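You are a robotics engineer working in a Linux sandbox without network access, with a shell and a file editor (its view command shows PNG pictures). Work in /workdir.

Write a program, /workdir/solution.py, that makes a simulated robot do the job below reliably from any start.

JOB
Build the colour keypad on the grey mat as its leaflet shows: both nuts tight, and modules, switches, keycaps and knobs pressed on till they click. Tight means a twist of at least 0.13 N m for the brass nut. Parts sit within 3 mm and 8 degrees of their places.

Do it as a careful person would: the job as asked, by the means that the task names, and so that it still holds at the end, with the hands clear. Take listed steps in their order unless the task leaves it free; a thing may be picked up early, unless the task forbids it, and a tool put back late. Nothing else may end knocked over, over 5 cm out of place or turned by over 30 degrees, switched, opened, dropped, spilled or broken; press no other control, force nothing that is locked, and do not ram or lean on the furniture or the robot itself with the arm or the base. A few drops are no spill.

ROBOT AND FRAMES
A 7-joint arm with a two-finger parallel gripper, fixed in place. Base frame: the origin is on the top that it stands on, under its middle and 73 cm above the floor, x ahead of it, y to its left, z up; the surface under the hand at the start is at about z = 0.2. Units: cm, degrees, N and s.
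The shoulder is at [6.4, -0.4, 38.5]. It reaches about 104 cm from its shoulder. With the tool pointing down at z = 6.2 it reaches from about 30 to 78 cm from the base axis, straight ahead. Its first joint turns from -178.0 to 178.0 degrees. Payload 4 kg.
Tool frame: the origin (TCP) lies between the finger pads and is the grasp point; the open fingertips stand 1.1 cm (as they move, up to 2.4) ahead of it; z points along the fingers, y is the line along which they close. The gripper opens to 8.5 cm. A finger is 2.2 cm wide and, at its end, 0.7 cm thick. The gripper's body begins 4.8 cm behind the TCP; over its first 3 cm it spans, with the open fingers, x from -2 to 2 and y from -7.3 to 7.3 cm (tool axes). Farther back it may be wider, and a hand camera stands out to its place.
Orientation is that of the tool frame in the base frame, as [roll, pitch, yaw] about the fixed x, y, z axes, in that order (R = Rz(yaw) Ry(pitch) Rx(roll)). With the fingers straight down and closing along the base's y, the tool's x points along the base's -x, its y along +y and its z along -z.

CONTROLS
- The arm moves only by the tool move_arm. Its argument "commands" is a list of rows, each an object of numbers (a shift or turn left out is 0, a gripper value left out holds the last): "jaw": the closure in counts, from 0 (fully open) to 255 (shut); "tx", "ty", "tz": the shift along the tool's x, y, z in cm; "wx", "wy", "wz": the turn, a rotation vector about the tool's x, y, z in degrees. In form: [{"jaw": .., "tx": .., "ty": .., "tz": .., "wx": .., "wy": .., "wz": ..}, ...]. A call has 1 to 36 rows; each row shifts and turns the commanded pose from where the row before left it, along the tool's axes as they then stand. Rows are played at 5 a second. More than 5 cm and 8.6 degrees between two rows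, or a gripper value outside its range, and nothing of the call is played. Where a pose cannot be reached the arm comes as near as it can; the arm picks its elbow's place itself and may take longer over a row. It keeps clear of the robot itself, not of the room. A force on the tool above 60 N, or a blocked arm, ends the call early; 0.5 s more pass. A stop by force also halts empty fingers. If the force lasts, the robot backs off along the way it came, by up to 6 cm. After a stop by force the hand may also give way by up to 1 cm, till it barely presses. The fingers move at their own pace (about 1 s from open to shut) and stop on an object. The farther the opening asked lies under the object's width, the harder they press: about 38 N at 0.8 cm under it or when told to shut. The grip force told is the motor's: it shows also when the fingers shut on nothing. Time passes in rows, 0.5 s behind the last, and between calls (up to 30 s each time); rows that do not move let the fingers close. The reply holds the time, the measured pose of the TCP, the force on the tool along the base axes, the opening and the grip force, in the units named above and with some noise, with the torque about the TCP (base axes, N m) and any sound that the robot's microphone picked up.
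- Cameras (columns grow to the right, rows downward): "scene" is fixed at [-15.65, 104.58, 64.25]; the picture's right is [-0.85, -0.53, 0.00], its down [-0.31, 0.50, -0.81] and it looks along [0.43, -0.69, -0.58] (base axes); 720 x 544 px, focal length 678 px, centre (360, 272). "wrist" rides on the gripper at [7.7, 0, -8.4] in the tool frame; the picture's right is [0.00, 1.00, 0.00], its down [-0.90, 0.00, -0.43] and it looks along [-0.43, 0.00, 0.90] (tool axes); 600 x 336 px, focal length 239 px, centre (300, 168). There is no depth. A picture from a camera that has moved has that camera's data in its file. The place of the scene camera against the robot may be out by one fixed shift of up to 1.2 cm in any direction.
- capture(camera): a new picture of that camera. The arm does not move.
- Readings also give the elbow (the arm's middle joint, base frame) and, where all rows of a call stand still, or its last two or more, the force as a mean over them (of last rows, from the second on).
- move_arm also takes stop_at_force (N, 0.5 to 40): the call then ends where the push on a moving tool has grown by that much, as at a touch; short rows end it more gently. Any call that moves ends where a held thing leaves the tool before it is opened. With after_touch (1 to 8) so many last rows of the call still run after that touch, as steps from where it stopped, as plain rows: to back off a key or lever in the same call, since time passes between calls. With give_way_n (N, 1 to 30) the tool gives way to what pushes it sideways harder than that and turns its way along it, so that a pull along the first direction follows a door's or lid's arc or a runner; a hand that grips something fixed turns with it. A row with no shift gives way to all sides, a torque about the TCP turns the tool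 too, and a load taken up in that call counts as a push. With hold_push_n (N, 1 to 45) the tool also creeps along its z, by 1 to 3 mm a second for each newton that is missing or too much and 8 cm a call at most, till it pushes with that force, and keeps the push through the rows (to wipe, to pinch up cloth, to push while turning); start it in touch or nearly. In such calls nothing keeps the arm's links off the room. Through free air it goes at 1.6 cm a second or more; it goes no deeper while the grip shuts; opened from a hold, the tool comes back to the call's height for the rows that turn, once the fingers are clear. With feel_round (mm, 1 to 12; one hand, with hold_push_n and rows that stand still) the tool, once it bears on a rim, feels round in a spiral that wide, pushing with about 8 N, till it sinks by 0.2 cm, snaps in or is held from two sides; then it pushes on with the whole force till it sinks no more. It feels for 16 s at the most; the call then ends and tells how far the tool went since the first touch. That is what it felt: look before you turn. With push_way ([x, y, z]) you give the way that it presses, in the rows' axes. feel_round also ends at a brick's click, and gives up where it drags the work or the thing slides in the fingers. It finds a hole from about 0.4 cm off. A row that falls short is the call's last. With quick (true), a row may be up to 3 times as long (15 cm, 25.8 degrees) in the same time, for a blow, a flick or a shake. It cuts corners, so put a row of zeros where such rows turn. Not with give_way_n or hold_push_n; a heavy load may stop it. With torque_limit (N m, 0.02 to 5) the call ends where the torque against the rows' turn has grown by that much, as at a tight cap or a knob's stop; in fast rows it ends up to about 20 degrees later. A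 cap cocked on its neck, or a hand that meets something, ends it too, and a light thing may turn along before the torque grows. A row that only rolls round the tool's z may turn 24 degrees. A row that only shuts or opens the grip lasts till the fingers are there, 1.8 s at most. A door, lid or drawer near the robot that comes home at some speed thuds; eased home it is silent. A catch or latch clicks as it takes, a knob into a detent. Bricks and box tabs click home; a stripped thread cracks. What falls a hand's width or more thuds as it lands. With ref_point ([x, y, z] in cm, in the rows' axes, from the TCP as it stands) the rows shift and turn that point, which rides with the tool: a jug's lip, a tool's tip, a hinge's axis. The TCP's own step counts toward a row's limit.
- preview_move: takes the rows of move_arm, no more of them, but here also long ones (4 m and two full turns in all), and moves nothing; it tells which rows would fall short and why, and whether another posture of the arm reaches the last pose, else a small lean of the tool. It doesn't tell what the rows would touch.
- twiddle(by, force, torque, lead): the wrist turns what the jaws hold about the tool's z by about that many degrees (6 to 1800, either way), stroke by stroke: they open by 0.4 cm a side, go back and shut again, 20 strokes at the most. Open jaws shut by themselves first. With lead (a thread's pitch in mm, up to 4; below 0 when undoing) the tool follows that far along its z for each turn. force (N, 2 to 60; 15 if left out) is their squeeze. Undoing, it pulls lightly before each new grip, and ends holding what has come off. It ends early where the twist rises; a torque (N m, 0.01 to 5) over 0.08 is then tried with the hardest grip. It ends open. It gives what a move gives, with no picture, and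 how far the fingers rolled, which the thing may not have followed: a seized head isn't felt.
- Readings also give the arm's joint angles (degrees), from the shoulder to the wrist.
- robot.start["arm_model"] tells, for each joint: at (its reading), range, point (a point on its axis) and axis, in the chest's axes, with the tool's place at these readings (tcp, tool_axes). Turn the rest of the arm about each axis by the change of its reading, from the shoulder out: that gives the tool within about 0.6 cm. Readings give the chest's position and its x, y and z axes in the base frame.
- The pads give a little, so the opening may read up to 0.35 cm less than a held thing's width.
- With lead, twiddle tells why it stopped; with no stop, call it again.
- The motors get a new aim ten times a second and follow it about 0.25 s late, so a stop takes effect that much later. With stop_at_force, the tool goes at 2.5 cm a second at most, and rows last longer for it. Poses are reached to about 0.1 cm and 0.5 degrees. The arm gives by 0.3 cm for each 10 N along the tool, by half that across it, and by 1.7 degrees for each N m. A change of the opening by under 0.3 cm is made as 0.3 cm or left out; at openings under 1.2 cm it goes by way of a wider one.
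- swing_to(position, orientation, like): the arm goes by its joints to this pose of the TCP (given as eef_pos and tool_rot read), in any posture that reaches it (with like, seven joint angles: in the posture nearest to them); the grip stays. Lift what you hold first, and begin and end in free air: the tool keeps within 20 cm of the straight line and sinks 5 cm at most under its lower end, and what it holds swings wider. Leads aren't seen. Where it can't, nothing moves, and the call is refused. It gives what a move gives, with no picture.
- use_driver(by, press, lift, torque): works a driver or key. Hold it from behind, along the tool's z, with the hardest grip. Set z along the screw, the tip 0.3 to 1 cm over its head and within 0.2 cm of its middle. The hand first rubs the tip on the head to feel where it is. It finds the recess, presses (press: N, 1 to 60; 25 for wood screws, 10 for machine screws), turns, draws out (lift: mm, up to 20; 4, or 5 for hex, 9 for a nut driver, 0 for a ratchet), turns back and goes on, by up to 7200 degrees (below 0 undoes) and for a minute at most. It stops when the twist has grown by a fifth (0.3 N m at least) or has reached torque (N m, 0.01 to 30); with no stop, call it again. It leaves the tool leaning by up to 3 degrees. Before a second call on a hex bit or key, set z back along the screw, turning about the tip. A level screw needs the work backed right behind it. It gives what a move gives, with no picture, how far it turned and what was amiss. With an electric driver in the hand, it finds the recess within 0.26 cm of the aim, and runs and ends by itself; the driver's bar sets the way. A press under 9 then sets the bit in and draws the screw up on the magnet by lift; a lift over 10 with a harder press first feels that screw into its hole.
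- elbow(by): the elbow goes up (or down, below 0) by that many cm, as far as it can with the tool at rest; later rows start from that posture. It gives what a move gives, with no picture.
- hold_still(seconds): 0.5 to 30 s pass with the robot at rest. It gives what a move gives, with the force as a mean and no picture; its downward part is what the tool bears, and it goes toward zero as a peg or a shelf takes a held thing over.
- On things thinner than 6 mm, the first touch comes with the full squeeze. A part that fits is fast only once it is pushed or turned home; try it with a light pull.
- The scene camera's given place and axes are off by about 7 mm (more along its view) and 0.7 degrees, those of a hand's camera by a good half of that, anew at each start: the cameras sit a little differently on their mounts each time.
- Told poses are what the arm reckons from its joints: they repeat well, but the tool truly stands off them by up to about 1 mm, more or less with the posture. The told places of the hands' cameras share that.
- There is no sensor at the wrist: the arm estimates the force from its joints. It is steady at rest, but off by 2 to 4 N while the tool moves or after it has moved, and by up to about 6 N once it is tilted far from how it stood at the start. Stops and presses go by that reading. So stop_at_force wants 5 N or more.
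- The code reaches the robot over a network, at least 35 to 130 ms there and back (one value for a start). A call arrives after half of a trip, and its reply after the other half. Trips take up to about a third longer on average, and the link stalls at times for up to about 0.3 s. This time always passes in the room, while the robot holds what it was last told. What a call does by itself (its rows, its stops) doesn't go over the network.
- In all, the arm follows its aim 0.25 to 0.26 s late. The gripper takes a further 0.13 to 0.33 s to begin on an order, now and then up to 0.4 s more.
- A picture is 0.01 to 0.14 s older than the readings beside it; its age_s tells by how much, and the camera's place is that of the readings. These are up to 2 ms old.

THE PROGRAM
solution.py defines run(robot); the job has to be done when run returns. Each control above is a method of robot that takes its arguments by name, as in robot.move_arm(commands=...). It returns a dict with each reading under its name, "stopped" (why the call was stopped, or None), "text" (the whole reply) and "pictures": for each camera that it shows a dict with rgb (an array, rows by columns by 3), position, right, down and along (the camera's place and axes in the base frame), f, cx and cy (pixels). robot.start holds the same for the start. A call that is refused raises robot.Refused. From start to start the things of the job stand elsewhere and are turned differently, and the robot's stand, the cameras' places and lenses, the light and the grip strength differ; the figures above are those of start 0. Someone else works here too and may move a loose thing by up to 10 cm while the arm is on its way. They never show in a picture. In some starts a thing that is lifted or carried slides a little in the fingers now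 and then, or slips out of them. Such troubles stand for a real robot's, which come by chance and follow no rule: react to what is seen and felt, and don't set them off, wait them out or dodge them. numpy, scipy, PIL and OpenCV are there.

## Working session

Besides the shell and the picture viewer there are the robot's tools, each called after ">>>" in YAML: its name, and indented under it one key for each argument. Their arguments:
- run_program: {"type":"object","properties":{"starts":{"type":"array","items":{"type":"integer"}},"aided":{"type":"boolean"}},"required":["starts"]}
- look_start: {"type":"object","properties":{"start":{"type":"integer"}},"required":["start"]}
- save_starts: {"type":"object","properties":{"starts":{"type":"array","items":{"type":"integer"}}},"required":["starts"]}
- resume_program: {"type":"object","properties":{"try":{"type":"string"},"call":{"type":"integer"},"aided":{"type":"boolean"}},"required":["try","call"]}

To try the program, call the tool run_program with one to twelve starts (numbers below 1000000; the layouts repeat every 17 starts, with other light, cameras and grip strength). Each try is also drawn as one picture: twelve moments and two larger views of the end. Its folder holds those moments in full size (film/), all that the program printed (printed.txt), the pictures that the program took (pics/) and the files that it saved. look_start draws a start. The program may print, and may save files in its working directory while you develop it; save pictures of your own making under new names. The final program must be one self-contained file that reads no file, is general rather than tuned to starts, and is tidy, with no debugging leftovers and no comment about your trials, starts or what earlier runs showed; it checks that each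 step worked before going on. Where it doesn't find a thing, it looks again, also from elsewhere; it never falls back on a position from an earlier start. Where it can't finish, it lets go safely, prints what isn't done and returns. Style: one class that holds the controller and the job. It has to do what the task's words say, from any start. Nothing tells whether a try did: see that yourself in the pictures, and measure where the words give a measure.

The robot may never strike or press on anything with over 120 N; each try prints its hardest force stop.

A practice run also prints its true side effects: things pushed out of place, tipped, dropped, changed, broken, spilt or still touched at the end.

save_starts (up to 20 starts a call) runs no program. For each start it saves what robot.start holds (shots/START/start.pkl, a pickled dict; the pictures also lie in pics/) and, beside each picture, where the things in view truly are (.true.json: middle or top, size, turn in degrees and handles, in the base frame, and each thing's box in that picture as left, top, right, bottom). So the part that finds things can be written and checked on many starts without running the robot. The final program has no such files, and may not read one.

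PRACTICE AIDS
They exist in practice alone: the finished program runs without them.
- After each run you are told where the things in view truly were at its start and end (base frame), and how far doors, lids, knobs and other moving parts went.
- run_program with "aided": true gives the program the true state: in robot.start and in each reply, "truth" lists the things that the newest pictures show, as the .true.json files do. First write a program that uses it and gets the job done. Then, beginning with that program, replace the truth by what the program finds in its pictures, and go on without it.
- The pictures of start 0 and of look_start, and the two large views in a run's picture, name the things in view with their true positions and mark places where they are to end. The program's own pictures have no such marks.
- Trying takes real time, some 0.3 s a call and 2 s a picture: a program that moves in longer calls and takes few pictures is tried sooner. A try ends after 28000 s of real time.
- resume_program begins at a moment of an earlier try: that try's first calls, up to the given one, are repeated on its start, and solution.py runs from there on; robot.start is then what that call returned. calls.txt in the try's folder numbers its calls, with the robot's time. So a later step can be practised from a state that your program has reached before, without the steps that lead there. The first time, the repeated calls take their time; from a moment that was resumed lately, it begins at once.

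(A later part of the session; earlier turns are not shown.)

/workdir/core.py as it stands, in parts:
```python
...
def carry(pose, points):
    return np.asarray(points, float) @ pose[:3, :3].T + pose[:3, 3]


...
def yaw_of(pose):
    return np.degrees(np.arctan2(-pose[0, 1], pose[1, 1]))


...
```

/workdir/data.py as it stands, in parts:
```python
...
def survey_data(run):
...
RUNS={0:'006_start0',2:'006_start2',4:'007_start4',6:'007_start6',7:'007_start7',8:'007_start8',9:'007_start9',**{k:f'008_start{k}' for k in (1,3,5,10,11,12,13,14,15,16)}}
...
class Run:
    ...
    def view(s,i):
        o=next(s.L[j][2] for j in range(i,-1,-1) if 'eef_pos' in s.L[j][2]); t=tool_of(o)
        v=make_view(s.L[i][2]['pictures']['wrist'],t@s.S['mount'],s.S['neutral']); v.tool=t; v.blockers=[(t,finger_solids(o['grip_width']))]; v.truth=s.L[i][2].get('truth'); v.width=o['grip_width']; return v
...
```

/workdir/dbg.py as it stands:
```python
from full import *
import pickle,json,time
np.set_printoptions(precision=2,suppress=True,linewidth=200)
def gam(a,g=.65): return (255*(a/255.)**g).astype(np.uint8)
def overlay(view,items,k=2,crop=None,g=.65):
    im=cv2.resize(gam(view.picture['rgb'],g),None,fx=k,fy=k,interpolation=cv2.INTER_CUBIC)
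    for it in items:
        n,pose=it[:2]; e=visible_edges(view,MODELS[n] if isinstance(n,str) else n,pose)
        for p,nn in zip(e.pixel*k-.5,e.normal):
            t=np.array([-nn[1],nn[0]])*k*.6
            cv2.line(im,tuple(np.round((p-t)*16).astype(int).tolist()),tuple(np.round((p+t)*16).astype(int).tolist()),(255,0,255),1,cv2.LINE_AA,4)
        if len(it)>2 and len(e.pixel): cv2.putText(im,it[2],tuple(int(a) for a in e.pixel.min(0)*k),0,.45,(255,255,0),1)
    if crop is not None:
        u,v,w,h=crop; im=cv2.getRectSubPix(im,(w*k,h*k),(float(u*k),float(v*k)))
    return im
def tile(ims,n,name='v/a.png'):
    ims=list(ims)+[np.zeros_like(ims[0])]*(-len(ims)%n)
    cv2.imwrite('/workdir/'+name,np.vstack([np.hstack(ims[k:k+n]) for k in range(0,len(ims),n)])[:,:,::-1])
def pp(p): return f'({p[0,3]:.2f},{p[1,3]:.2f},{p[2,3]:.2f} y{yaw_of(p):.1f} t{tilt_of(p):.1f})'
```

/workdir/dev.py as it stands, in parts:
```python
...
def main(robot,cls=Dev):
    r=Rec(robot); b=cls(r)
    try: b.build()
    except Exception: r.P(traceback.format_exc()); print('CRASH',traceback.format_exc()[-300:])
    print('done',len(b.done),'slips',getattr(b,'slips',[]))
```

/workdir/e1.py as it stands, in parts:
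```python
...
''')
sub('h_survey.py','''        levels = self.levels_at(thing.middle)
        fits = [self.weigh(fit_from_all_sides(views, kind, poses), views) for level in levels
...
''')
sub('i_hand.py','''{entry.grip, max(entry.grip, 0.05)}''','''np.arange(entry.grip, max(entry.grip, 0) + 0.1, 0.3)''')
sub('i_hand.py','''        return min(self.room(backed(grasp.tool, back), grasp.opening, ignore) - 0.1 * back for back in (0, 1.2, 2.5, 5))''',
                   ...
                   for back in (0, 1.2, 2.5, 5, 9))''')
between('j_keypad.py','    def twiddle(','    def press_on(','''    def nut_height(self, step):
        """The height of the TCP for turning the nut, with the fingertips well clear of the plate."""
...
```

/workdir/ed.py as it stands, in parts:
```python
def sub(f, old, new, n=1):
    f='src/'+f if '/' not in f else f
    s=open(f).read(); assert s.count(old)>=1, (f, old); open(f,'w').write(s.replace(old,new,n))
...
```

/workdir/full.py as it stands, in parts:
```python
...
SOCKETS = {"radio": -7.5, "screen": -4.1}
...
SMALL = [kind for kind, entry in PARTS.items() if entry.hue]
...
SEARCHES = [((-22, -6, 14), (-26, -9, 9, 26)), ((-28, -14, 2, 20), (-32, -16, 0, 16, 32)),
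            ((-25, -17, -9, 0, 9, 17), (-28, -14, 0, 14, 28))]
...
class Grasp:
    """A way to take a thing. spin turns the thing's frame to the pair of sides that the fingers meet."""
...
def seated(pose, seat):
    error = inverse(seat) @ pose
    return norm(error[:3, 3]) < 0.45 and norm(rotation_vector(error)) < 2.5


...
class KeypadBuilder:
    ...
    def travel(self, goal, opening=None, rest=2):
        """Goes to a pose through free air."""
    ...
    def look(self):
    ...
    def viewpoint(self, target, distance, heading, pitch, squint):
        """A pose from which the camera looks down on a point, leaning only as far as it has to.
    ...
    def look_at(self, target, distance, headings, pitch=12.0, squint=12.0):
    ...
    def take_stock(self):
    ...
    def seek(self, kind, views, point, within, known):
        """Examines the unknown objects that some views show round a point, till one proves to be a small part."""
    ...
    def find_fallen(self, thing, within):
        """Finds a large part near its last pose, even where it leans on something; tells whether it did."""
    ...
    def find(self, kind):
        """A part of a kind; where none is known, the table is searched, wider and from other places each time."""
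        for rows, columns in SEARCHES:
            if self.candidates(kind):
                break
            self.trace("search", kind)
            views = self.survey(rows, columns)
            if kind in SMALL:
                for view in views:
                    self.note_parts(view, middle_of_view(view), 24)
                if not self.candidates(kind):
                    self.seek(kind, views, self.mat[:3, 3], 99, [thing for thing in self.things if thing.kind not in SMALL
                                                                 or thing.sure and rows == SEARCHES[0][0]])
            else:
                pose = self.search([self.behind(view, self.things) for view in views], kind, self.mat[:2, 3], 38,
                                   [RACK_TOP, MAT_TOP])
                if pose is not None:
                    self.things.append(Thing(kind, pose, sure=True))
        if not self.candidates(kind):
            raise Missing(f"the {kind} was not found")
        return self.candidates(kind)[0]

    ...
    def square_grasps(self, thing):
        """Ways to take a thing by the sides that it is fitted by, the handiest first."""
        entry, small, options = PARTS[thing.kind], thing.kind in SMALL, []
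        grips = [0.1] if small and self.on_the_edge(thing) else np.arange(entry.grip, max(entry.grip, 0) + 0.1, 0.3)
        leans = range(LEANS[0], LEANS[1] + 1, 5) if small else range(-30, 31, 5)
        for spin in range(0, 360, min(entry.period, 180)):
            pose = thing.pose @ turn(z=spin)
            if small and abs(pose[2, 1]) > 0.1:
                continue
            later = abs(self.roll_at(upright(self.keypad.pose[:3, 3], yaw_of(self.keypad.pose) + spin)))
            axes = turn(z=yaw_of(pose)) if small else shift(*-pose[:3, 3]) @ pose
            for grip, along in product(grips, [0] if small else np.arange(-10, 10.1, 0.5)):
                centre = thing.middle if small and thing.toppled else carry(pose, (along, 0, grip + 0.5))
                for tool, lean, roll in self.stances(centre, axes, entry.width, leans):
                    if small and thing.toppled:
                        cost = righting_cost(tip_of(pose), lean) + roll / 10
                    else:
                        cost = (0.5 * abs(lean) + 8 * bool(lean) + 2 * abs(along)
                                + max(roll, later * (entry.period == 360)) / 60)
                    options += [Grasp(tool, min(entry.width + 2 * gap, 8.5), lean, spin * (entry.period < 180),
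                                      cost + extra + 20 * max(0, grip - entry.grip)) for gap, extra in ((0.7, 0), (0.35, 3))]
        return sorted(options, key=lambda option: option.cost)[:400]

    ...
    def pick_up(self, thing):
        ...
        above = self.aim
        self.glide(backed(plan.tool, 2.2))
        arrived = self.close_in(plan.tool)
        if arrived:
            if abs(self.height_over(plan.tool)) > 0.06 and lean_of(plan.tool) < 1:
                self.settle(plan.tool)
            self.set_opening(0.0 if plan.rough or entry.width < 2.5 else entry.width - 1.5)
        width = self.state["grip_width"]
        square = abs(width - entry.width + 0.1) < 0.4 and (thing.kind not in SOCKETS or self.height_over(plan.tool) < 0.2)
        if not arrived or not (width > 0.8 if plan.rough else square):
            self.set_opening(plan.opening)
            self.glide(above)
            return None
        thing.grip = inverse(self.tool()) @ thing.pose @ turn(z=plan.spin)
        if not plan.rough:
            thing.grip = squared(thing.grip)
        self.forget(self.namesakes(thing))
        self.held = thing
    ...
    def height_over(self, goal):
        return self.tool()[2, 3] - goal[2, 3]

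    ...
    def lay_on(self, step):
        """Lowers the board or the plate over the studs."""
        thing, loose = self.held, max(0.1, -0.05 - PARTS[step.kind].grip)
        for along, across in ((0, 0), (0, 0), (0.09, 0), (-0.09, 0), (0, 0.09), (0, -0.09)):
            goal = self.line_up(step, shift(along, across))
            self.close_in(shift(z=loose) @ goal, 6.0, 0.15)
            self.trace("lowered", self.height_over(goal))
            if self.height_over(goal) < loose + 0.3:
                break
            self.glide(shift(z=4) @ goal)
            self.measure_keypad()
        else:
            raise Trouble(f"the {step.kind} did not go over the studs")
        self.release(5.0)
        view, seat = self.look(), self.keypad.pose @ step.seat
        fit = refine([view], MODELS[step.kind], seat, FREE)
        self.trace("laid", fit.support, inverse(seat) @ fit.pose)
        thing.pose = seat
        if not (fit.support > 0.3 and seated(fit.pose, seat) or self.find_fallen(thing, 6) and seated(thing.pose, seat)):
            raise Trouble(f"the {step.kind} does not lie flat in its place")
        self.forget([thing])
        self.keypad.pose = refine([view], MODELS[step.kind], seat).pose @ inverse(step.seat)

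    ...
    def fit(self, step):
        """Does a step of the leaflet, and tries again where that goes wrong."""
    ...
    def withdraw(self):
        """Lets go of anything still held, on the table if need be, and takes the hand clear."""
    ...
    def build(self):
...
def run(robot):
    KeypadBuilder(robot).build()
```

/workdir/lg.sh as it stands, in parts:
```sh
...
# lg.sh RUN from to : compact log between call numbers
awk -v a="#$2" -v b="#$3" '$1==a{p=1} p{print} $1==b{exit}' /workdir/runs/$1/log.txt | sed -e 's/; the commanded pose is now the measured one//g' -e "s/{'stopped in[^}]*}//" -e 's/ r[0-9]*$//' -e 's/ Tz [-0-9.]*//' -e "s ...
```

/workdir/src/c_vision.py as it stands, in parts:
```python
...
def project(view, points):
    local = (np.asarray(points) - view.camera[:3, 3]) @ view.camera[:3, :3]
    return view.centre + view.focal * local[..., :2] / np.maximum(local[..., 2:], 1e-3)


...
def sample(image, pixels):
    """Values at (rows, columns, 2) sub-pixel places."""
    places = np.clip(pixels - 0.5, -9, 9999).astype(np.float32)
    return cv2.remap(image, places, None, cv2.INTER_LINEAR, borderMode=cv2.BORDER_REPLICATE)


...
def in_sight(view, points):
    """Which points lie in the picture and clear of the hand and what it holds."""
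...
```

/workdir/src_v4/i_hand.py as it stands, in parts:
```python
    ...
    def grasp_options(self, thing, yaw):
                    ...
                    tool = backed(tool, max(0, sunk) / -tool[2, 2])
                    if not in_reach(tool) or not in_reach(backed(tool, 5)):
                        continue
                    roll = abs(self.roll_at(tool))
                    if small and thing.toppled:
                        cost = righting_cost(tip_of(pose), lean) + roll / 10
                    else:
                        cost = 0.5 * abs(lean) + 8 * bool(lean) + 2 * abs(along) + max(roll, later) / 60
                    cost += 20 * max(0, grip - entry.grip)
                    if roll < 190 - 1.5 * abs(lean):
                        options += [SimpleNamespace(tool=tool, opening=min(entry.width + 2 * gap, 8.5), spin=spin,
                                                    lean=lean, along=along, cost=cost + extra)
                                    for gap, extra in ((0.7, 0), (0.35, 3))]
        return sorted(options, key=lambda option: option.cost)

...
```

```bash
cd /workdir && awk '/===== 3 nut/{p=1} p' runs/028_start43/log.txt | grep -v "capture" | sed -e 's/; the commanded pose is now the measured one//g' -e "s/'force': 15, //; s/, 'lead': [-0-9.]*//; s/ r[0-9]*$//" | grep -A2 "twid0" | cut -c1-250 | head -60
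```

```text
#87 twid0 {'by': 500, 'torque': 0.17} [22.82, 52.52, 5.72] [179.9, 1.8, -128.6] F [-1.3, 0.2, 0.2] Tz 0.03 w 3.13 0.0  {'fingers rolled': 500.0, 'strokes': 4} j [93, 62, 37, 87, -47, 46, -167] t190.9
#88 move1  [22.81, 52.52, 5.73] [179.9, 1.8, -128.6] F [-1.3, 0.1, 0.2] Tz 0.06 w 3.13 0.1   j [93, 62, 37, 87, -47, 46, -167] t191.7
#89 move1  [22.77, 52.35, 9.73] [179.9, 1.8, -128.6] F [-0.1, 1.4, 0.2] Tz 0.24 w 3.13 0.1   j [94, 58, 39, 88, -44, 49, -168] t192.5
--
#98 twid0 {'by': 1800, 'torque': 0.17} [22.88, 52.6, 5.75] [179.6, 0.3, -127.6] F [-1.8, 0.9, -0.1] Tz 0.28 w 3.16 0.0  {'fingers rolled': 920.0, 'strokes': 6} j [92, 62, 36, 85, -45, 48, -167] t268.5
#99 swin0  [22.75, 52.66, 5.75] [-179.9, 0.1, -127.6] F [-1.6, 0.8, -0.1] Tz 0.34 w 3.16 0.1   j [92, 62, 36, 85, -44, 48, -168] t269.3
#100 twid0 {'by': 1800, 'torque': 0.17} [22.86, 52.61, 5.64] [-179.9, 0.3, -44.0] F [-0.7, 0.9, -0.1] Tz 0.26 w 3.16 0.1 the twist at the wrist rose to the torque asked for {'fingers rolled': 681.0, 'strokes': 6} j [82, 58, 17, 84, -23, 41, -99] t335
#101 swin0  [22.82, 52.67, 5.75] [-179.9, 0.3, -44.0] F [-0.3, 0.5, -0.1] Tz 0.24 w 3.16 0.0   j [82, 58, 17, 84, -23, 41, -99] t336.2
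#102 twid0 {'by': 40, 'torque': 0.19} [22.8, 52.51, 5.68] [-179.8, -0.2, -89.8] F [-0.7, 1.4, 0.9] Tz 0.31 w 3.09 0.1  {'fingers rolled': 40.0, 'strokes': 2} j [88, 60, 28, 84, -36, 45, -136] t350.5
#103 swin0  [22.72, 52.64, 5.66] [-179.8, -0.2, -89.8] F [-0.7, 1.6, 0.9] Tz 0.29 w 3.09 0.1   j [88, 60, 29, 84, -36, 45, -136] t351.3
#104 twid0 {'by': 1800, 'torque': 0.17} [22.79, 52.67, 5.75] [179.9, 0.1, 76.7] F [0.1, 0.7, 1.1] Tz 0.18 w 3.16 0.2 the twist at the wrist rose to the torque asked for {'fingers rolled': 12.0, 'strokes': 2} j [66, 58, -12, 83, 16, 40, -7] t372.3
#105 swin0  [22.8, 52.67, 5.75] [179.9, 0.1, 76.7] F [0.3, 0.8, 1.1] Tz 0.18 w 3.16 0.0   j [66, 58, -12, 83, 16, 40, -7] t373.1
#106 twid0 {'by': 40, 'torque': 0.19} [22.8, 52.63, 5.66] [-179.9, 0.2, 73.4] F [-0.1, 0.8, 0.7] Tz 0.1 w 3.16 0.2 the twist at the wrist rose to the torque asked for {'fingers rolled': 2.0, 'strokes': 2} j [66, 58, -11, 83, 15, 40, -10] t384.6
> turned 2155.00 -0.04
#107 move1  [22.79, 52.63, 5.66] [-179.9, 0.2, 73.5] F [-0.3, 0.7, 0.9] Tz 0.12 w 3.16 0.0   j [66, 58, -11, 83, 15, 40, -10] t385.4
--
#156 twid0 {'by': 500, 'torque': 0.17} [23.61, 30.94, 5.79] [-179.9, 0.5, -127.6] F [0.1, 1.2, 0.8] Tz 0.21 w 3.16 0.0  {'fingers rolled': 500.0, 'strokes': 4} j [80, 49, 28, 126, -68, 22, -122] t499.8
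#157 twid0 {'by': -900, 'torque': 0.34} [23.54, 30.96, 6.4] [179.5, 0.5, -178.0] F [-0.5, 1.2, -0.7] Tz -0.01 w 2.04 31.5 it has come off its thread and is still held {'fingers rolled': -670.0, 'strokes': 4} j [44, 48, -23, 124, 62, 19, 62] t545.2
#158 move1  [23.53, 30.94, 6.38] [179.5, 0.4, -178.0] F [-0.5, 1.0, -0.5] Tz 0.01 w 2.04 31.6   j [44, 48, -23, 124, 62, 19, 62] t546.0
#159 move7 {'stop_at_force': 6.0} [23.54, 30.91, 7.62] [179.5, 0.5, -178.0] F [0.2, 1.1, 0.0] Tz 0.07 w 2.04 31.7   j [42, 47, -26, 124, 60, 22, 64] t548.0
--
#182 twid0 {'by': 1800, 'torque': 0.17} [23.69, 30.91, 5.76] [179.5, 0.2, -167.2] F [-1.0, 1.0, 1.1] Tz 0.2 w 3.16 0.0  {'fingers rolled': 900.0, 'strokes': 6} j [85, 51, 35, 126, -73, 28, -157] t642.8
#183 swin0  [23.62, 30.89, 5.77] [-179.9, -0.1, -167.1] F [-0.4, 0.9, 1.6] Tz 0.18 w 3.16 0.0   j [86, 52, 37, 125, -72, 30, -158] t643.6
#184 twid0 {'by': 1800, 'torque': 0.17} [23.71, 30.93, 5.47] [179.6, 0.6, -166.9] F [-1.1, 1.2, 1.3] Tz 0.32 w 3.16 0.0  {'fingers rolled': 900.0, 'strokes': 6} j [84, 51, 33, 126, -74, 26, -157] t716.0
#185 swin0  [23.63, 30.9, 5.69] [179.7, 0.1, -167.0] F [-0.2, 1.1, -0.5] Tz 0.24 w 3.16 0.0   j [86, 51, 36, 126, -74, 29, -157] t716.9
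#186 twid0 {'by': 1800, 'torque': 0.17} [23.67, 30.98, 5.58] [179.8, 0.0, -59.2] F [0.0, 1.4, 1.0] Tz 0.18 w 3.16 0.1 the twist at the wrist rose to the torque asked for {'fingers rolled': 296.0, 'strokes': 4} j [70, 47, 14, 124, -46, 14, -75] t756.1
#187 swin0  [23.59, 30.94, 5.68] [179.8, 0.0, -59.2] F [0.5, 1.5, 0.5] Tz 0.18 w 3.16 0.2   j [70, 47, 14, 124, -46, 14, -75] t757.0
#188 twid0 {'by': 40, 'torque': 0.19} [23.7, 31.01, 5.68] [180.0, 0.0, -65.6] F [-0.9, 0.9, 1.9] Tz 0.17 w 3.16 0.1 the twist at the wrist rose to the torque asked for {'fingers rolled': 1.0, 'strokes': 2} j [71, 47, 15, 125, -49, 14, -78] t768.9
> turned 2097.00 -0.02
#189 move1  [23.7, 31.01, 5.68] [180.0, 0.0, -65.6] F [-0.8, 0.8, 1.9] Tz 0.16 w 3.16 0.1   j [71, 47, 15, 125, -49, 14, -78] t769.7
```

```bash
cd /workdir && cat > make_final.py <<'E'
import ast,subprocess,sys
subprocess.run(['./build.sh'])
src=open('full.py').read(); lines=src.split('\n'); drop=set()
for n in ast.walk(ast.parse(src)):
    if isinstance(n,ast.Expr) and isinstance(n.value,ast.Call) and getattr(n.value.func,'attr','')=='trace': drop|=set(range(n.lineno-1,n.end_lineno))
    if isinstance(n,ast.FunctionDef) and n.name=='trace': drop|=set(range(n.lineno-1,n.end_lineno+1))
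out='\n'.join(l for i,l in enumerate(lines) if i not in drop)
ast.parse(out); assert 'trace' not in out
open('final.py','w').write(out)
for i,l in enumerate(out.split('\n')):
    if len(l)>120: print('long',i+1,len(l),l.strip()[:60])
print(len(out.split('\n')),'lines')
E
cat > e2.py <<'E'
from ed import *
sub('h_survey.py','''                    self.seek(kind, views, self.mat[:3, 3], 99, [thing for thing in self.things if thing.kind not in SMALL
                                                                 or thing.sure and rows == SEARCHES[0][0]])
''','''                    trusted = (rows, columns) == SEARCHES[0]
                    known = [thing for thing in self.things if thing.kind not in SMALL or thing.sure and trusted]
                    self.seek(kind, views, self.mat[:3, 3], 99, known)
''')
sub('i_hand.py','''                    options += [Grasp(tool, min(entry.width + 2 * gap, 8.5), lean, spin * (entry.period < 180),
                                      cost + extra + 20 * max(0, grip - entry.grip)) for gap, extra in ((0.7, 0), (0.35, 3))]
''','''                    cost += 20 * max(0, grip - entry.grip)
                    options += [Grasp(tool, min(entry.width + 2 * gap, 8.5), lean, spin * (entry.period < 180),
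                                      cost + extra) for gap, extra in ((0.7, 0), (0.35, 3))]
''')
sub('i_hand.py','''        square = abs(width - entry.width + 0.1) < 0.4 and (thing.kind not in SOCKETS or self.height_over(plan.tool) < 0.2)
''','''        too_high = thing.kind in SOCKETS and self.height_over(plan.tool) > 0.2
        square = abs(width - entry.width + 0.1) < 0.4 and not too_high
''')
sub('j_keypad.py','''        if not (fit.support > 0.3 and seated(fit.pose, seat) or self.find_fallen(thing, 6) and seated(thing.pose, seat)):
''','''        seen_seated = fit.support > 0.3 and seated(fit.pose, seat)
        if not (seen_seated or self.find_fallen(thing, 6) and seated(thing.pose, seat)):
''')
E
python3 e2.py && python3 make_final.py && cp solution.py stub_exp.py && cp final.py solution.py && python3 -c "import solution"
```

```text
1988 lines
```

>>> run_program:
  starts: [55,58,66]

```text
start 55: the program ran to its end; ended at 1194 s after 517 calls; force stops 0; side effects: none; picture: runs/029_start55/film.png
truly, at the start (base frame, cm): keypad base middle [45.3, 15.5, 1.9], turned -135.0 degrees; keypad board middle [53.9, 7.6, 2.4], turned -136.0 degrees; switch plate middle [59.7, 1.1, 1.4], turned -135.0 degrees; brass nut middle [62.4, 24.5, 0.9], turned 162.0 degrees; brass nut middle [45.1, 24.5, 0.8], turned 53.0 degrees; radio module middle [62.6, 32.5, 0.9], turned -10.0 degrees; screen module middle [74.8, 18.3, 0.9], turned -40.0 degrees; key switch middle [67.7, 19.5, 1.1], turned 75.0 degrees; key switch middle [59.5, 28.3, 1.1], turned 151.0 degrees; key switch middle [69.7, 24.1, 1.1], turned 129.0 degrees; key switch middle [52.8, 29.3, 1.1], turned 143.0 degrees; key switch middle [72.9, 12.4, 1.1], turned -34.0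 degrees; key switch middle [65.5, 16.4, 1.1], turned 115.0 degrees; red keycap middle [36.6, -2.6, 0.8], turned -67.0 degrees; green keycap middle [33.7, 0.3, 0.8], turned -166.0 degrees; blue keycap middle [38.1, -10.4, 0.8], turned -105.0 degrees
truly, at the end (base frame, cm): keypad base middle [45.4, 15.4, 1.9], turned -135.0 degrees; keypad board middle [45.3, 15.4, 2.9], turned -134.0 degrees; switch plate middle [45.3, 15.4, 2.5], turned -134.0 degrees; brass nut middle [53.0, 23.1, 3.4], turned 100.0 degrees; brass nut middle [37.8, 7.7, 3.4], turned 37.0 degrees; radio module middle [50.6, 20.8, 2.9], turned -134.0 degrees; screen module middle [48.2, 18.4, 2.9], turned 45.0 degrees; key switch middle [47.0, 14.8, 3.1], turned 46.0 degrees; key switch middle [42.8, 15.0, 3.1], turned 136.0 degrees; key switch middle [45.0, 12.8, 3.1], turned 136.0 degrees; key switch middle [44.8, 17.0, 3.1], turned 135.0 degrees; key switch middle [40.8, 13.0, 3.1], turned 46.0 degrees; key switch middle [43.1, 10.8, 3.1], turned 135.0 degrees; red keycap middle [47.0, 14.8, 4.1], turned -44.0 degrees; green keycap middle [45.0, 12.8, 4.1], turned -134.0 degrees; blue keycap middle [43.1, 10.8, 4.1], turned -44.0 degrees

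start 58: the program ran to its end; ended at 1305 s after 543 calls; force stops 0; side effects: none; picture: runs/029_start58/film.png
truly, at the start (base frame, cm): keypad base middle [20.7, 42.2, 1.9], turned -91.0 degrees; keypad board middle [32.8, 38.7, 2.4], turned -90.0 degrees; switch plate middle [41.4, 43.0, 1.4], turned -90.0 degrees; brass nut middle [24.8, 61.4, 0.9], turned 119.0 degrees; brass nut middle [40.6, 59.9, 0.9], turned 165.0 degrees; radio module middle [20.2, 70.9, 0.8], turned 116.0 degrees; screen module middle [15.6, 62.5, 0.9], turned -32.0 degrees; key switch middle [30.8, 57.3, 1.1], turned -173.0 degrees; key switch middle [36.0, 66.0, 1.1], turned -170.0 degrees; key switch middle [35.2, 70.4, 1.1], turned 147.0 degrees; key switch middle [27.1, 56.2, 1.1], turned 95.0 degrees; key switch middle [34.1, 62.1, 1.1], turned -8.0 degrees; key switch middle [29.4, 63.0, 1.1], turned -171.0 degrees; red keycap middle [39.0, 25.7, 0.8], turned -33.0 degrees; green keycap middle [39.3, 21.2, 0.8], turned -109.0 degrees; blue keycap middle [21.4, 25.8, 0.8], turned 179.0 degrees
truly, at the end (base frame, cm): keypad base middle [20.7, 42.2, 1.9], turned -92.0 degrees; keypad board middle [20.6, 42.1, 2.9], turned -92.0 degrees; switch plate middle [20.7, 42.1, 2.5], turned -92.0 degrees; brass nut middle [21.0, 53.0, 3.4], turned 43.0 degrees; brass nut middle [20.4, 31.4, 3.4], turned 158.0 degrees; radio module middle [20.9, 49.6, 2.9], turned -91.0 degrees; screen module middle [20.8, 46.2, 2.9], turned -92.0 degrees; key switch middle [22.3, 42.8, 3.1], turned 179.0 degrees; key switch middle [19.2, 42.9, 3.1], turned 178.0 degrees; red keycap middle [22.3, 42.8, 4.1], turned -2.0 degrees; green keycap middle [22.2, 40.0, 4.1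], turned -2.0 degrees; blue keycap middle [22.1, 37.2, 4.1], turned 179.0 degrees; yellow keycap middle [19.2, 42.9, 4.1], turned -92.0 degrees; white keycap middle [19.1, 40.1, 4.1], turned -92.0 degrees; purple keycap middle [19.0, 37.3, 4.1], turned -2.0 degrees; black knob middle [18.9, 34.2, 3.8], turned -85.0 degrees

start 66: the program ran to its end; ended at 1240 s after 517 calls; force stops 0; side effects: none; picture: runs/029_start66/film.png
truly, at the start (base frame, cm): keypad base middle [10.0, 40.9, 1.8], turned 25.0 degrees; keypad board middle [27.1, 43.0, 2.4], turned -90.0 degrees; switch plate middle [36.4, 43.0, 1.4], turned -90.0 degrees; brass nut middle [18.3, 67.7, 0.9], turned -28.0 degrees; brass nut middle [21.1, 56.6, 0.9], turned -36.0 degrees; radio module middle [11.7, 66.9, 0.9], turned 96.0 degrees; screen module middle [15.5, 61.3, 0.9], turned -107.0 degrees; key switch middle [15.4, 54.3, 1.1], turned 61.0 degrees; key switch middle [26.2, 65.7, 1.1], turned 133.0 degrees; key switch middle [38.4, 62.4, 1.1], turned -157.0 degrees; key switch middle [38.2, 58.3, 1.1], turned -172.0 degrees; key switch middle [33.1, 68.6, 1.1], turned -69.0 degrees; key switch middle [11.7, 54.8, 1.1], turned 83.0 degrees; red keycap middle [17.2, 20.4, 0.8], turned -13.0 degrees; green keycap middle [34.8, 21.4, 0.8], turned 91.0 degrees; blue keycap middle [14.0, 25.3, 0.8], turned -155.0 degrees
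truly, at the end (base frame, cm): keypad base middle [14.6, 38.8, 1.9], turned 90.0 degrees; keypad board middle [14.6, 38.9, 2.9], turned -90.0 degrees; switch plate middle [14.6, 38.9, 2.5], turned -89.0 degrees; brass nut middle [14.6, 28.0, 3.4], turned -55.0 degrees; brass nut middle [14.6, 49.6, 3.4], turned -61.0 degrees; radio module middle [14.5, 46.3, 2.9], turned -90.0 degrees; screen module middle [14.6, 43.0, 2.9], turned -90.0 degrees; key switch middle [16.2, 39.7, 3.1], turned 91.0 degrees; key switch middle [16.2, 34.1, 3.1], turned -179.0 degrees; key switch middle [13.1, 34.1, 3.1], turned -90.0 degrees; key switch middle [13.1, 36.9, 3.1], turned -179.0 degrees; key switch middle [13.1, 39.7, 3.1], turned -90.0 degrees; key switch middle [16.2, 36.9, 3.1], turned 90.0 degrees; red keycap middle [16.2, 39.7, 4.1], turned 91.0 degrees; green keycap middle [16.2, 36.9, 4.1], turned -179.0 degrees; blue keycap middle [16.2, 34.1, 4.1], turned -179.0 degrees
```

View /workdir/runs/029_start55/film.png

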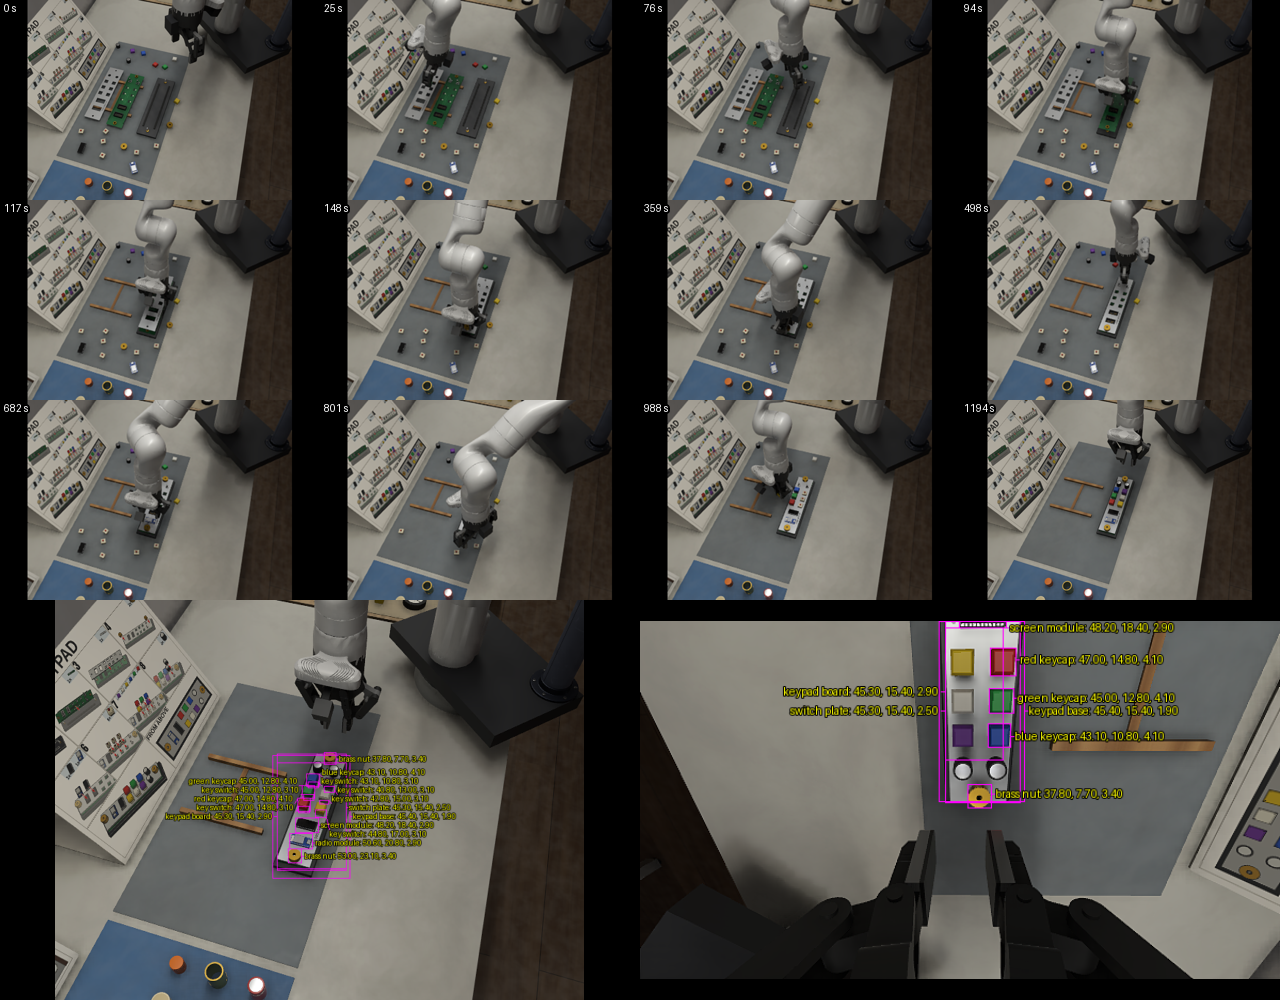

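```bash
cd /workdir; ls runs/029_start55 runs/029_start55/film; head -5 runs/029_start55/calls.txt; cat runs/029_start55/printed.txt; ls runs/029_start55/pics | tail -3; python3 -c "
import cv2; print(cv2.imread('runs/029_start55/film.png').shape)"; df -h /workdir | tail -1
```

```text
runs/029_start55:
calls.txt
film
film.png
pics
printed.txt
solution.py

runs/029_start55/film:
00_0s.png
01_25s.png
02_76s.png
03_94s.png
04_117s.png
05_148s.png
06_359s.png
07_498s.png
08_682s.png
09_801s.png
10_988s.png
11_1194s.png
1 7.5 s move_arm
2 7.6 s capture
3 7.7 s capture
4 10.9 s move_arm
5 10.9 s capture
543_wrist.png
549_wrist.json
549_wrist.png
(1000, 1280, 3)
/dev/vda        252G  5.6G   76G   7% /
```

```bash
cd /workdir && cat > exp11.py <<'E'
from dev import *
class X(Dev):
    def shot(s,name,view):
        if view: cv2.imwrite(f'z_{name}.png',view.picture['rgb'][:,:,::-1])
    def build(s):
        s.take_stock(); yaw=yaw_of(s.mat)
        for i,(u,v) in enumerate(((10.3,4.4),(-10,5),(-14,12),(0,12),(14,12),(-14,20),(0,20),(14,20))):
            p=carry(s.leaflet,(u,v,0))
            for d in (17,21,26):
                pose=s.viewpoint(p,d,yaw+90,40,8)
                if pose is not None: s.travel(pose); s.shot(f'leaf{i}',s.look()); break
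        for kind in ('screen','knob','switch','red','radio'):
            t=s.find(kind)
            for i,h in enumerate((0,180)): s.shot(f'{kind}{i}',s.look_at(t.middle,15.5,[yaw_of(t.pose)+h+10],0,20))
        t=s.find('base')
        for i,h in enumerate((90,-90,0,180)): s.shot(f'base{i}',s.look_at(t.middle,22,[yaw_of(t.pose)+h],-15,20))
        s.withdraw()
E
cat > solution.py <<'E'
import sys; sys.path.insert(0,'/workdir')
def run(robot):
    import dev, exp11
    dev.main(robot, exp11.X)
E
```

```text
(no output)
```

>>> run_program:
  starts: [7]
  aided: true

```text
start 7: the program ran to its end; ended at 203 s after 88 calls; force stops 0; side effects: none; picture: runs/030_start7/film.png
truly, at the start (base frame, cm): keypad base middle [20.7, 42.2, 1.9], turned -91.0 degrees; keypad board middle [32.8, 38.7, 2.4], turned -90.0 degrees; switch plate middle [41.4, 43.0, 1.4], turned -90.0 degrees; brass nut middle [24.8, 61.4, 0.9], turned 119.0 degrees; brass nut middle [40.6, 59.9, 0.9], turned 165.0 degrees; radio module middle [20.2, 70.9, 0.8], turned 116.0 degrees; screen module middle [15.6, 62.5, 0.9], turned -32.0 degrees; key switch middle [30.8, 57.3, 1.1], turned -173.0 degrees; key switch middle [36.0, 66.0, 1.1], turned -170.0 degrees; key switch middle [35.2, 70.4, 1.1], turned 147.0 degrees; key switch middle [27.1, 56.2, 1.1], turned 95.0 degrees; key switch middle [34.1, 62.1, 1.1], turned -8.0 degrees; key switch middle [29.4, 63.0, 1.1], turned -171.0 degrees; red keycap middle [39.0, 25.7, 0.8], turned -33.0 degrees; green keycap middle [39.3, 21.2, 0.8], turned -109.0 degrees; blue keycap middle [21.4, 25.8, 0.8], turned 179.0 degrees
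truly, at the end (base frame, cm): keypad base middle [20.7, 42.2, 1.9], turned -91.0 degrees; keypad board middle [32.8, 38.7, 2.4], turned -90.0 degrees; switch plate middle [41.4, 43.0, 1.4], turned -90.0 degrees; brass nut middle [24.8, 61.4, 0.9], turned 119.0 degrees; brass nut middle [40.6, 59.9, 0.9], turned 165.0 degrees; radio module middle [20.2, 70.9, 0.8], turned 116.0 degrees; screen module middle [15.6, 62.5, 0.9], turned -32.0 degrees; key switch middle [30.8, 57.3, 1.1], turned -173.0 degrees; key switch middle [36.0, 66.0, 1.1], turned -170.0 degrees; key switch middle [35.2, 70.4, 1.1], turned 147.0 degrees; key switch middle [27.1, 56.2, 1.1], turned 95.0 degrees; key switch middle [34.1, 62.1, 1.1], turned -8.0 degrees; key switch middle [29.4, 63.0, 1.1], turned -171.0 degrees; red keycap middle [39.0, 25.7, 0.8], turned -33.0 degrees; green keycap middle [39.3, 21.2, 0.8], turned -109.0 degrees; blue keycap middle [21.4, 25.8, 0.8], turned 179.0 degrees
done 0 slips []
```

```bash
cd /workdir && cp final.py solution.py && ls runs/030_start7/z_* | xargs -n1 basename | tr '\n' ' '; python3 - <<'E'
from dbg import *
import os
d='runs/030_start7/'
L=[cv2.imread(d+f'z_leaf{i}.png')[:,:,::-1] for i in range(8) if os.path.exists(d+f'z_leaf{i}.png')]
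tile([cv2.resize(gam(a[0:260,90:510],.8),None,fx=1.7,fy=1.7,interpolation=cv2.INTER_CUBIC) for a in L[:6]],2,'v/a.png')
P=[cv2.imread(d+f'z_{k}{i}.png')[:,:,::-1] for i in (0,1) for k in ('screen','knob','switch','red','radio')]
A=[cv2.resize(gam(a[108:184,262:338],.5),None,fx=3.6,fy=3.6,interpolation=cv2.INTER_CUBIC) for a in P]
tile(A,5,'v/b.png')
B=[gam(cv2.imread(d+f'z_base{i}.png')[:260,:,::-1],.55) for i in range(4)]
b=cv2.imread('v/b.png')[:,:,::-1]; tile(B,2,'v/c.png'); c=cv2.imread('v/c.png')[:,:,::-1]
c=cv2.resize(c,(b.shape[1],int(c.shape[0]*b.shape[1]/c.shape[1])))
cv2.imwrite('v/b.png',np.vstack([b,c])[:,:,::-1])
E
```

```text
z_base0.png z_base1.png z_base2.png z_base3.png z_knob0.png z_knob1.png z_leaf0.png z_leaf1.png z_leaf2.png z_leaf3.png z_leaf4.png z_leaf5.png z_leaf6.png z_leaf7.png z_radio0.png z_radio1.png z_red0.png z_red1.png z_screen0.png z_screen1.png z_switch0.png z_switch1.png 
```

View /workdir/v/a.png

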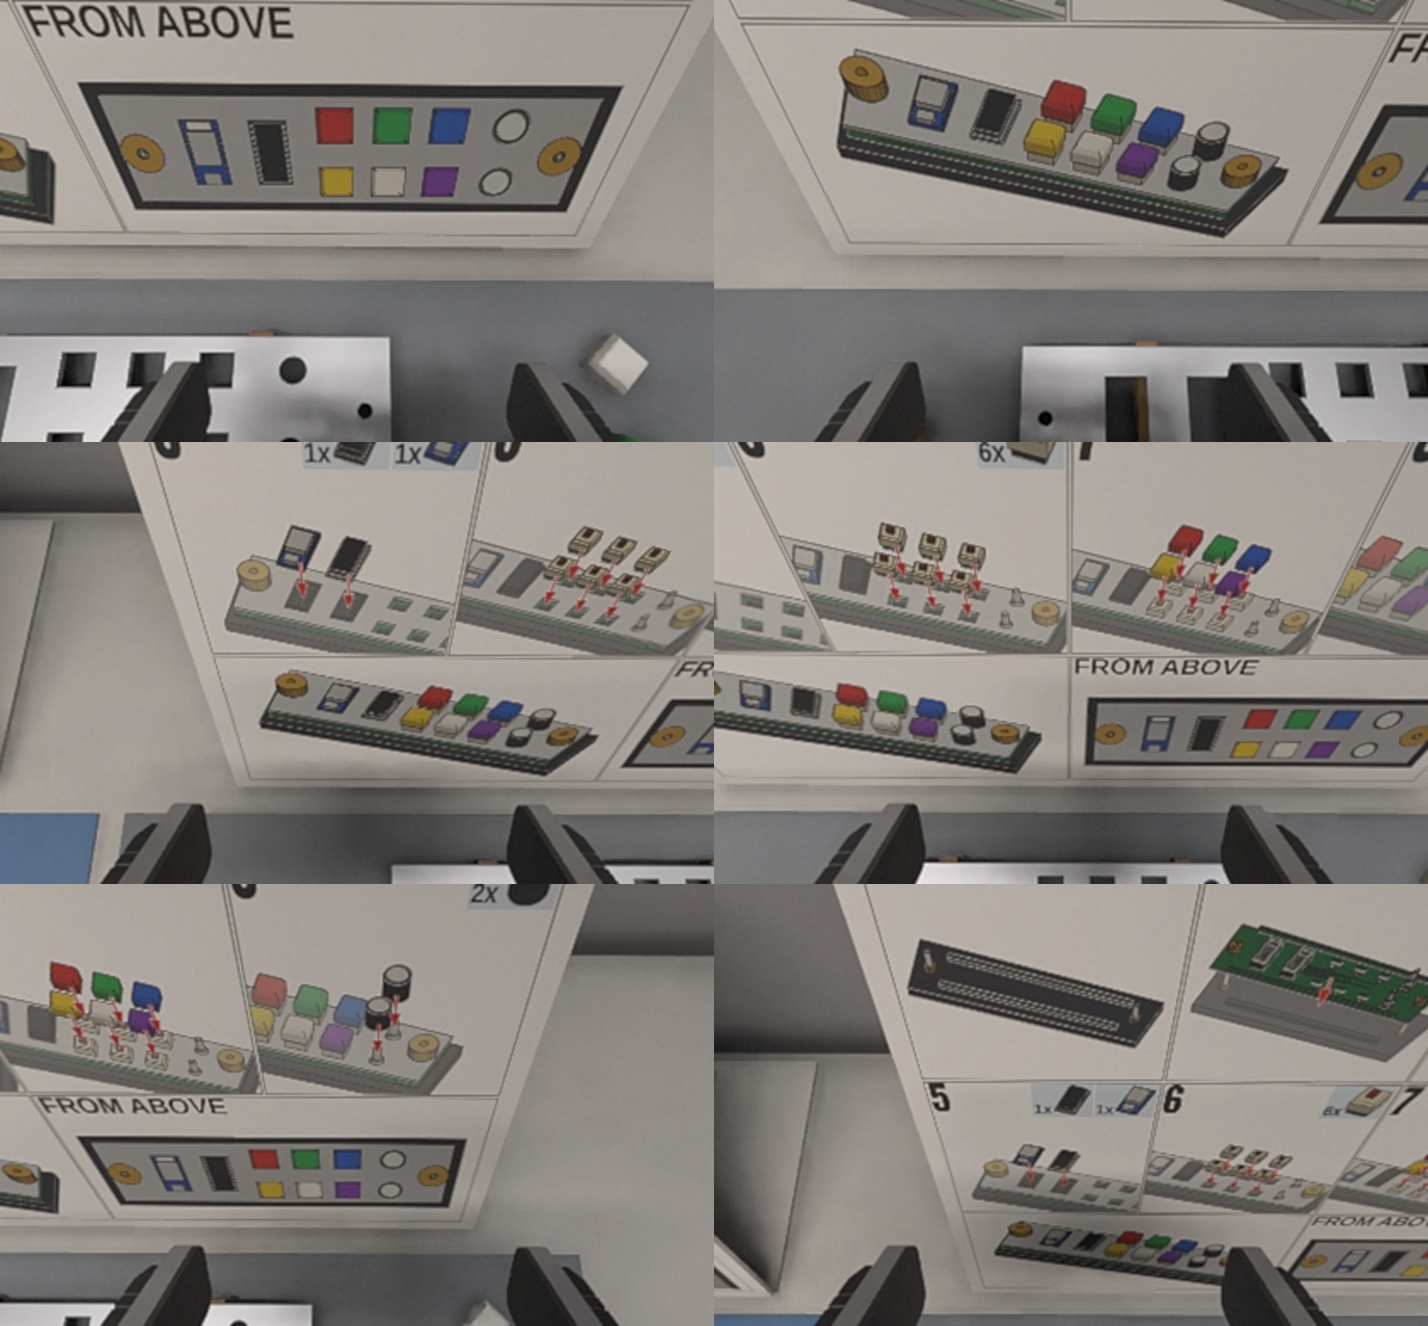

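View /workdir/v/b.png

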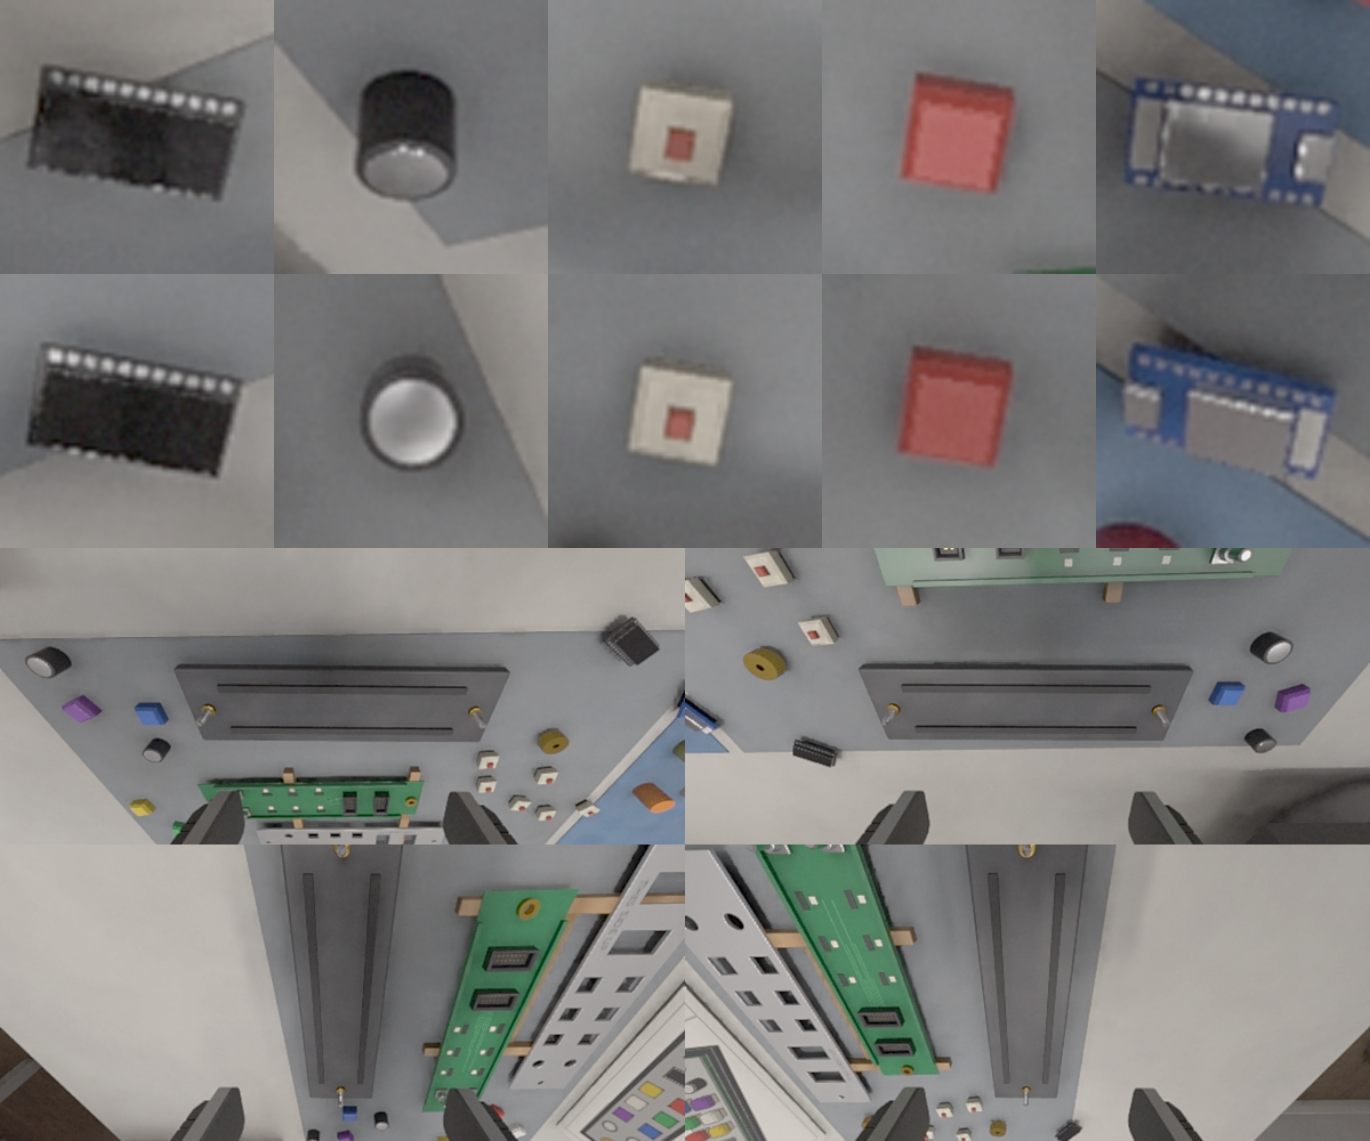

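```bash
cd /workdir && cat > stub.py <<'E'
import sys; sys.path.insert(0,'/workdir')
def run(robot):
    import dev
    dev.main(robot)
E
cp stub.py solution.py; cat > t19.py <<'E'
from data import *
ims=[]
for k in range(17):
    S=survey_data(RUNS[k]); L=S['mat']@LEAFLET
    X,Y=np.meshgrid(np.arange(-2,23,1/10),np.arange(9,-.5,-1/10)); G=carry(L,np.dstack([X,Y,0*X]))
    v=max(S['V'],key=lambda v:in_sight(v,G[::8,::8].reshape(-1,3)).mean()-norm(v.camera[:3,3]-G[40,120])/300)
    im=gam(sample(v.picture['rgb'],project(v,G)),.7); cv2.putText(im,str(k),(3,14),0,.5,(255,255,0),1); ims.append(im)
tile(ims,4)
E
OMP_NUM_THREADS=1 python3 t19.py
```

```text
(no output)
```

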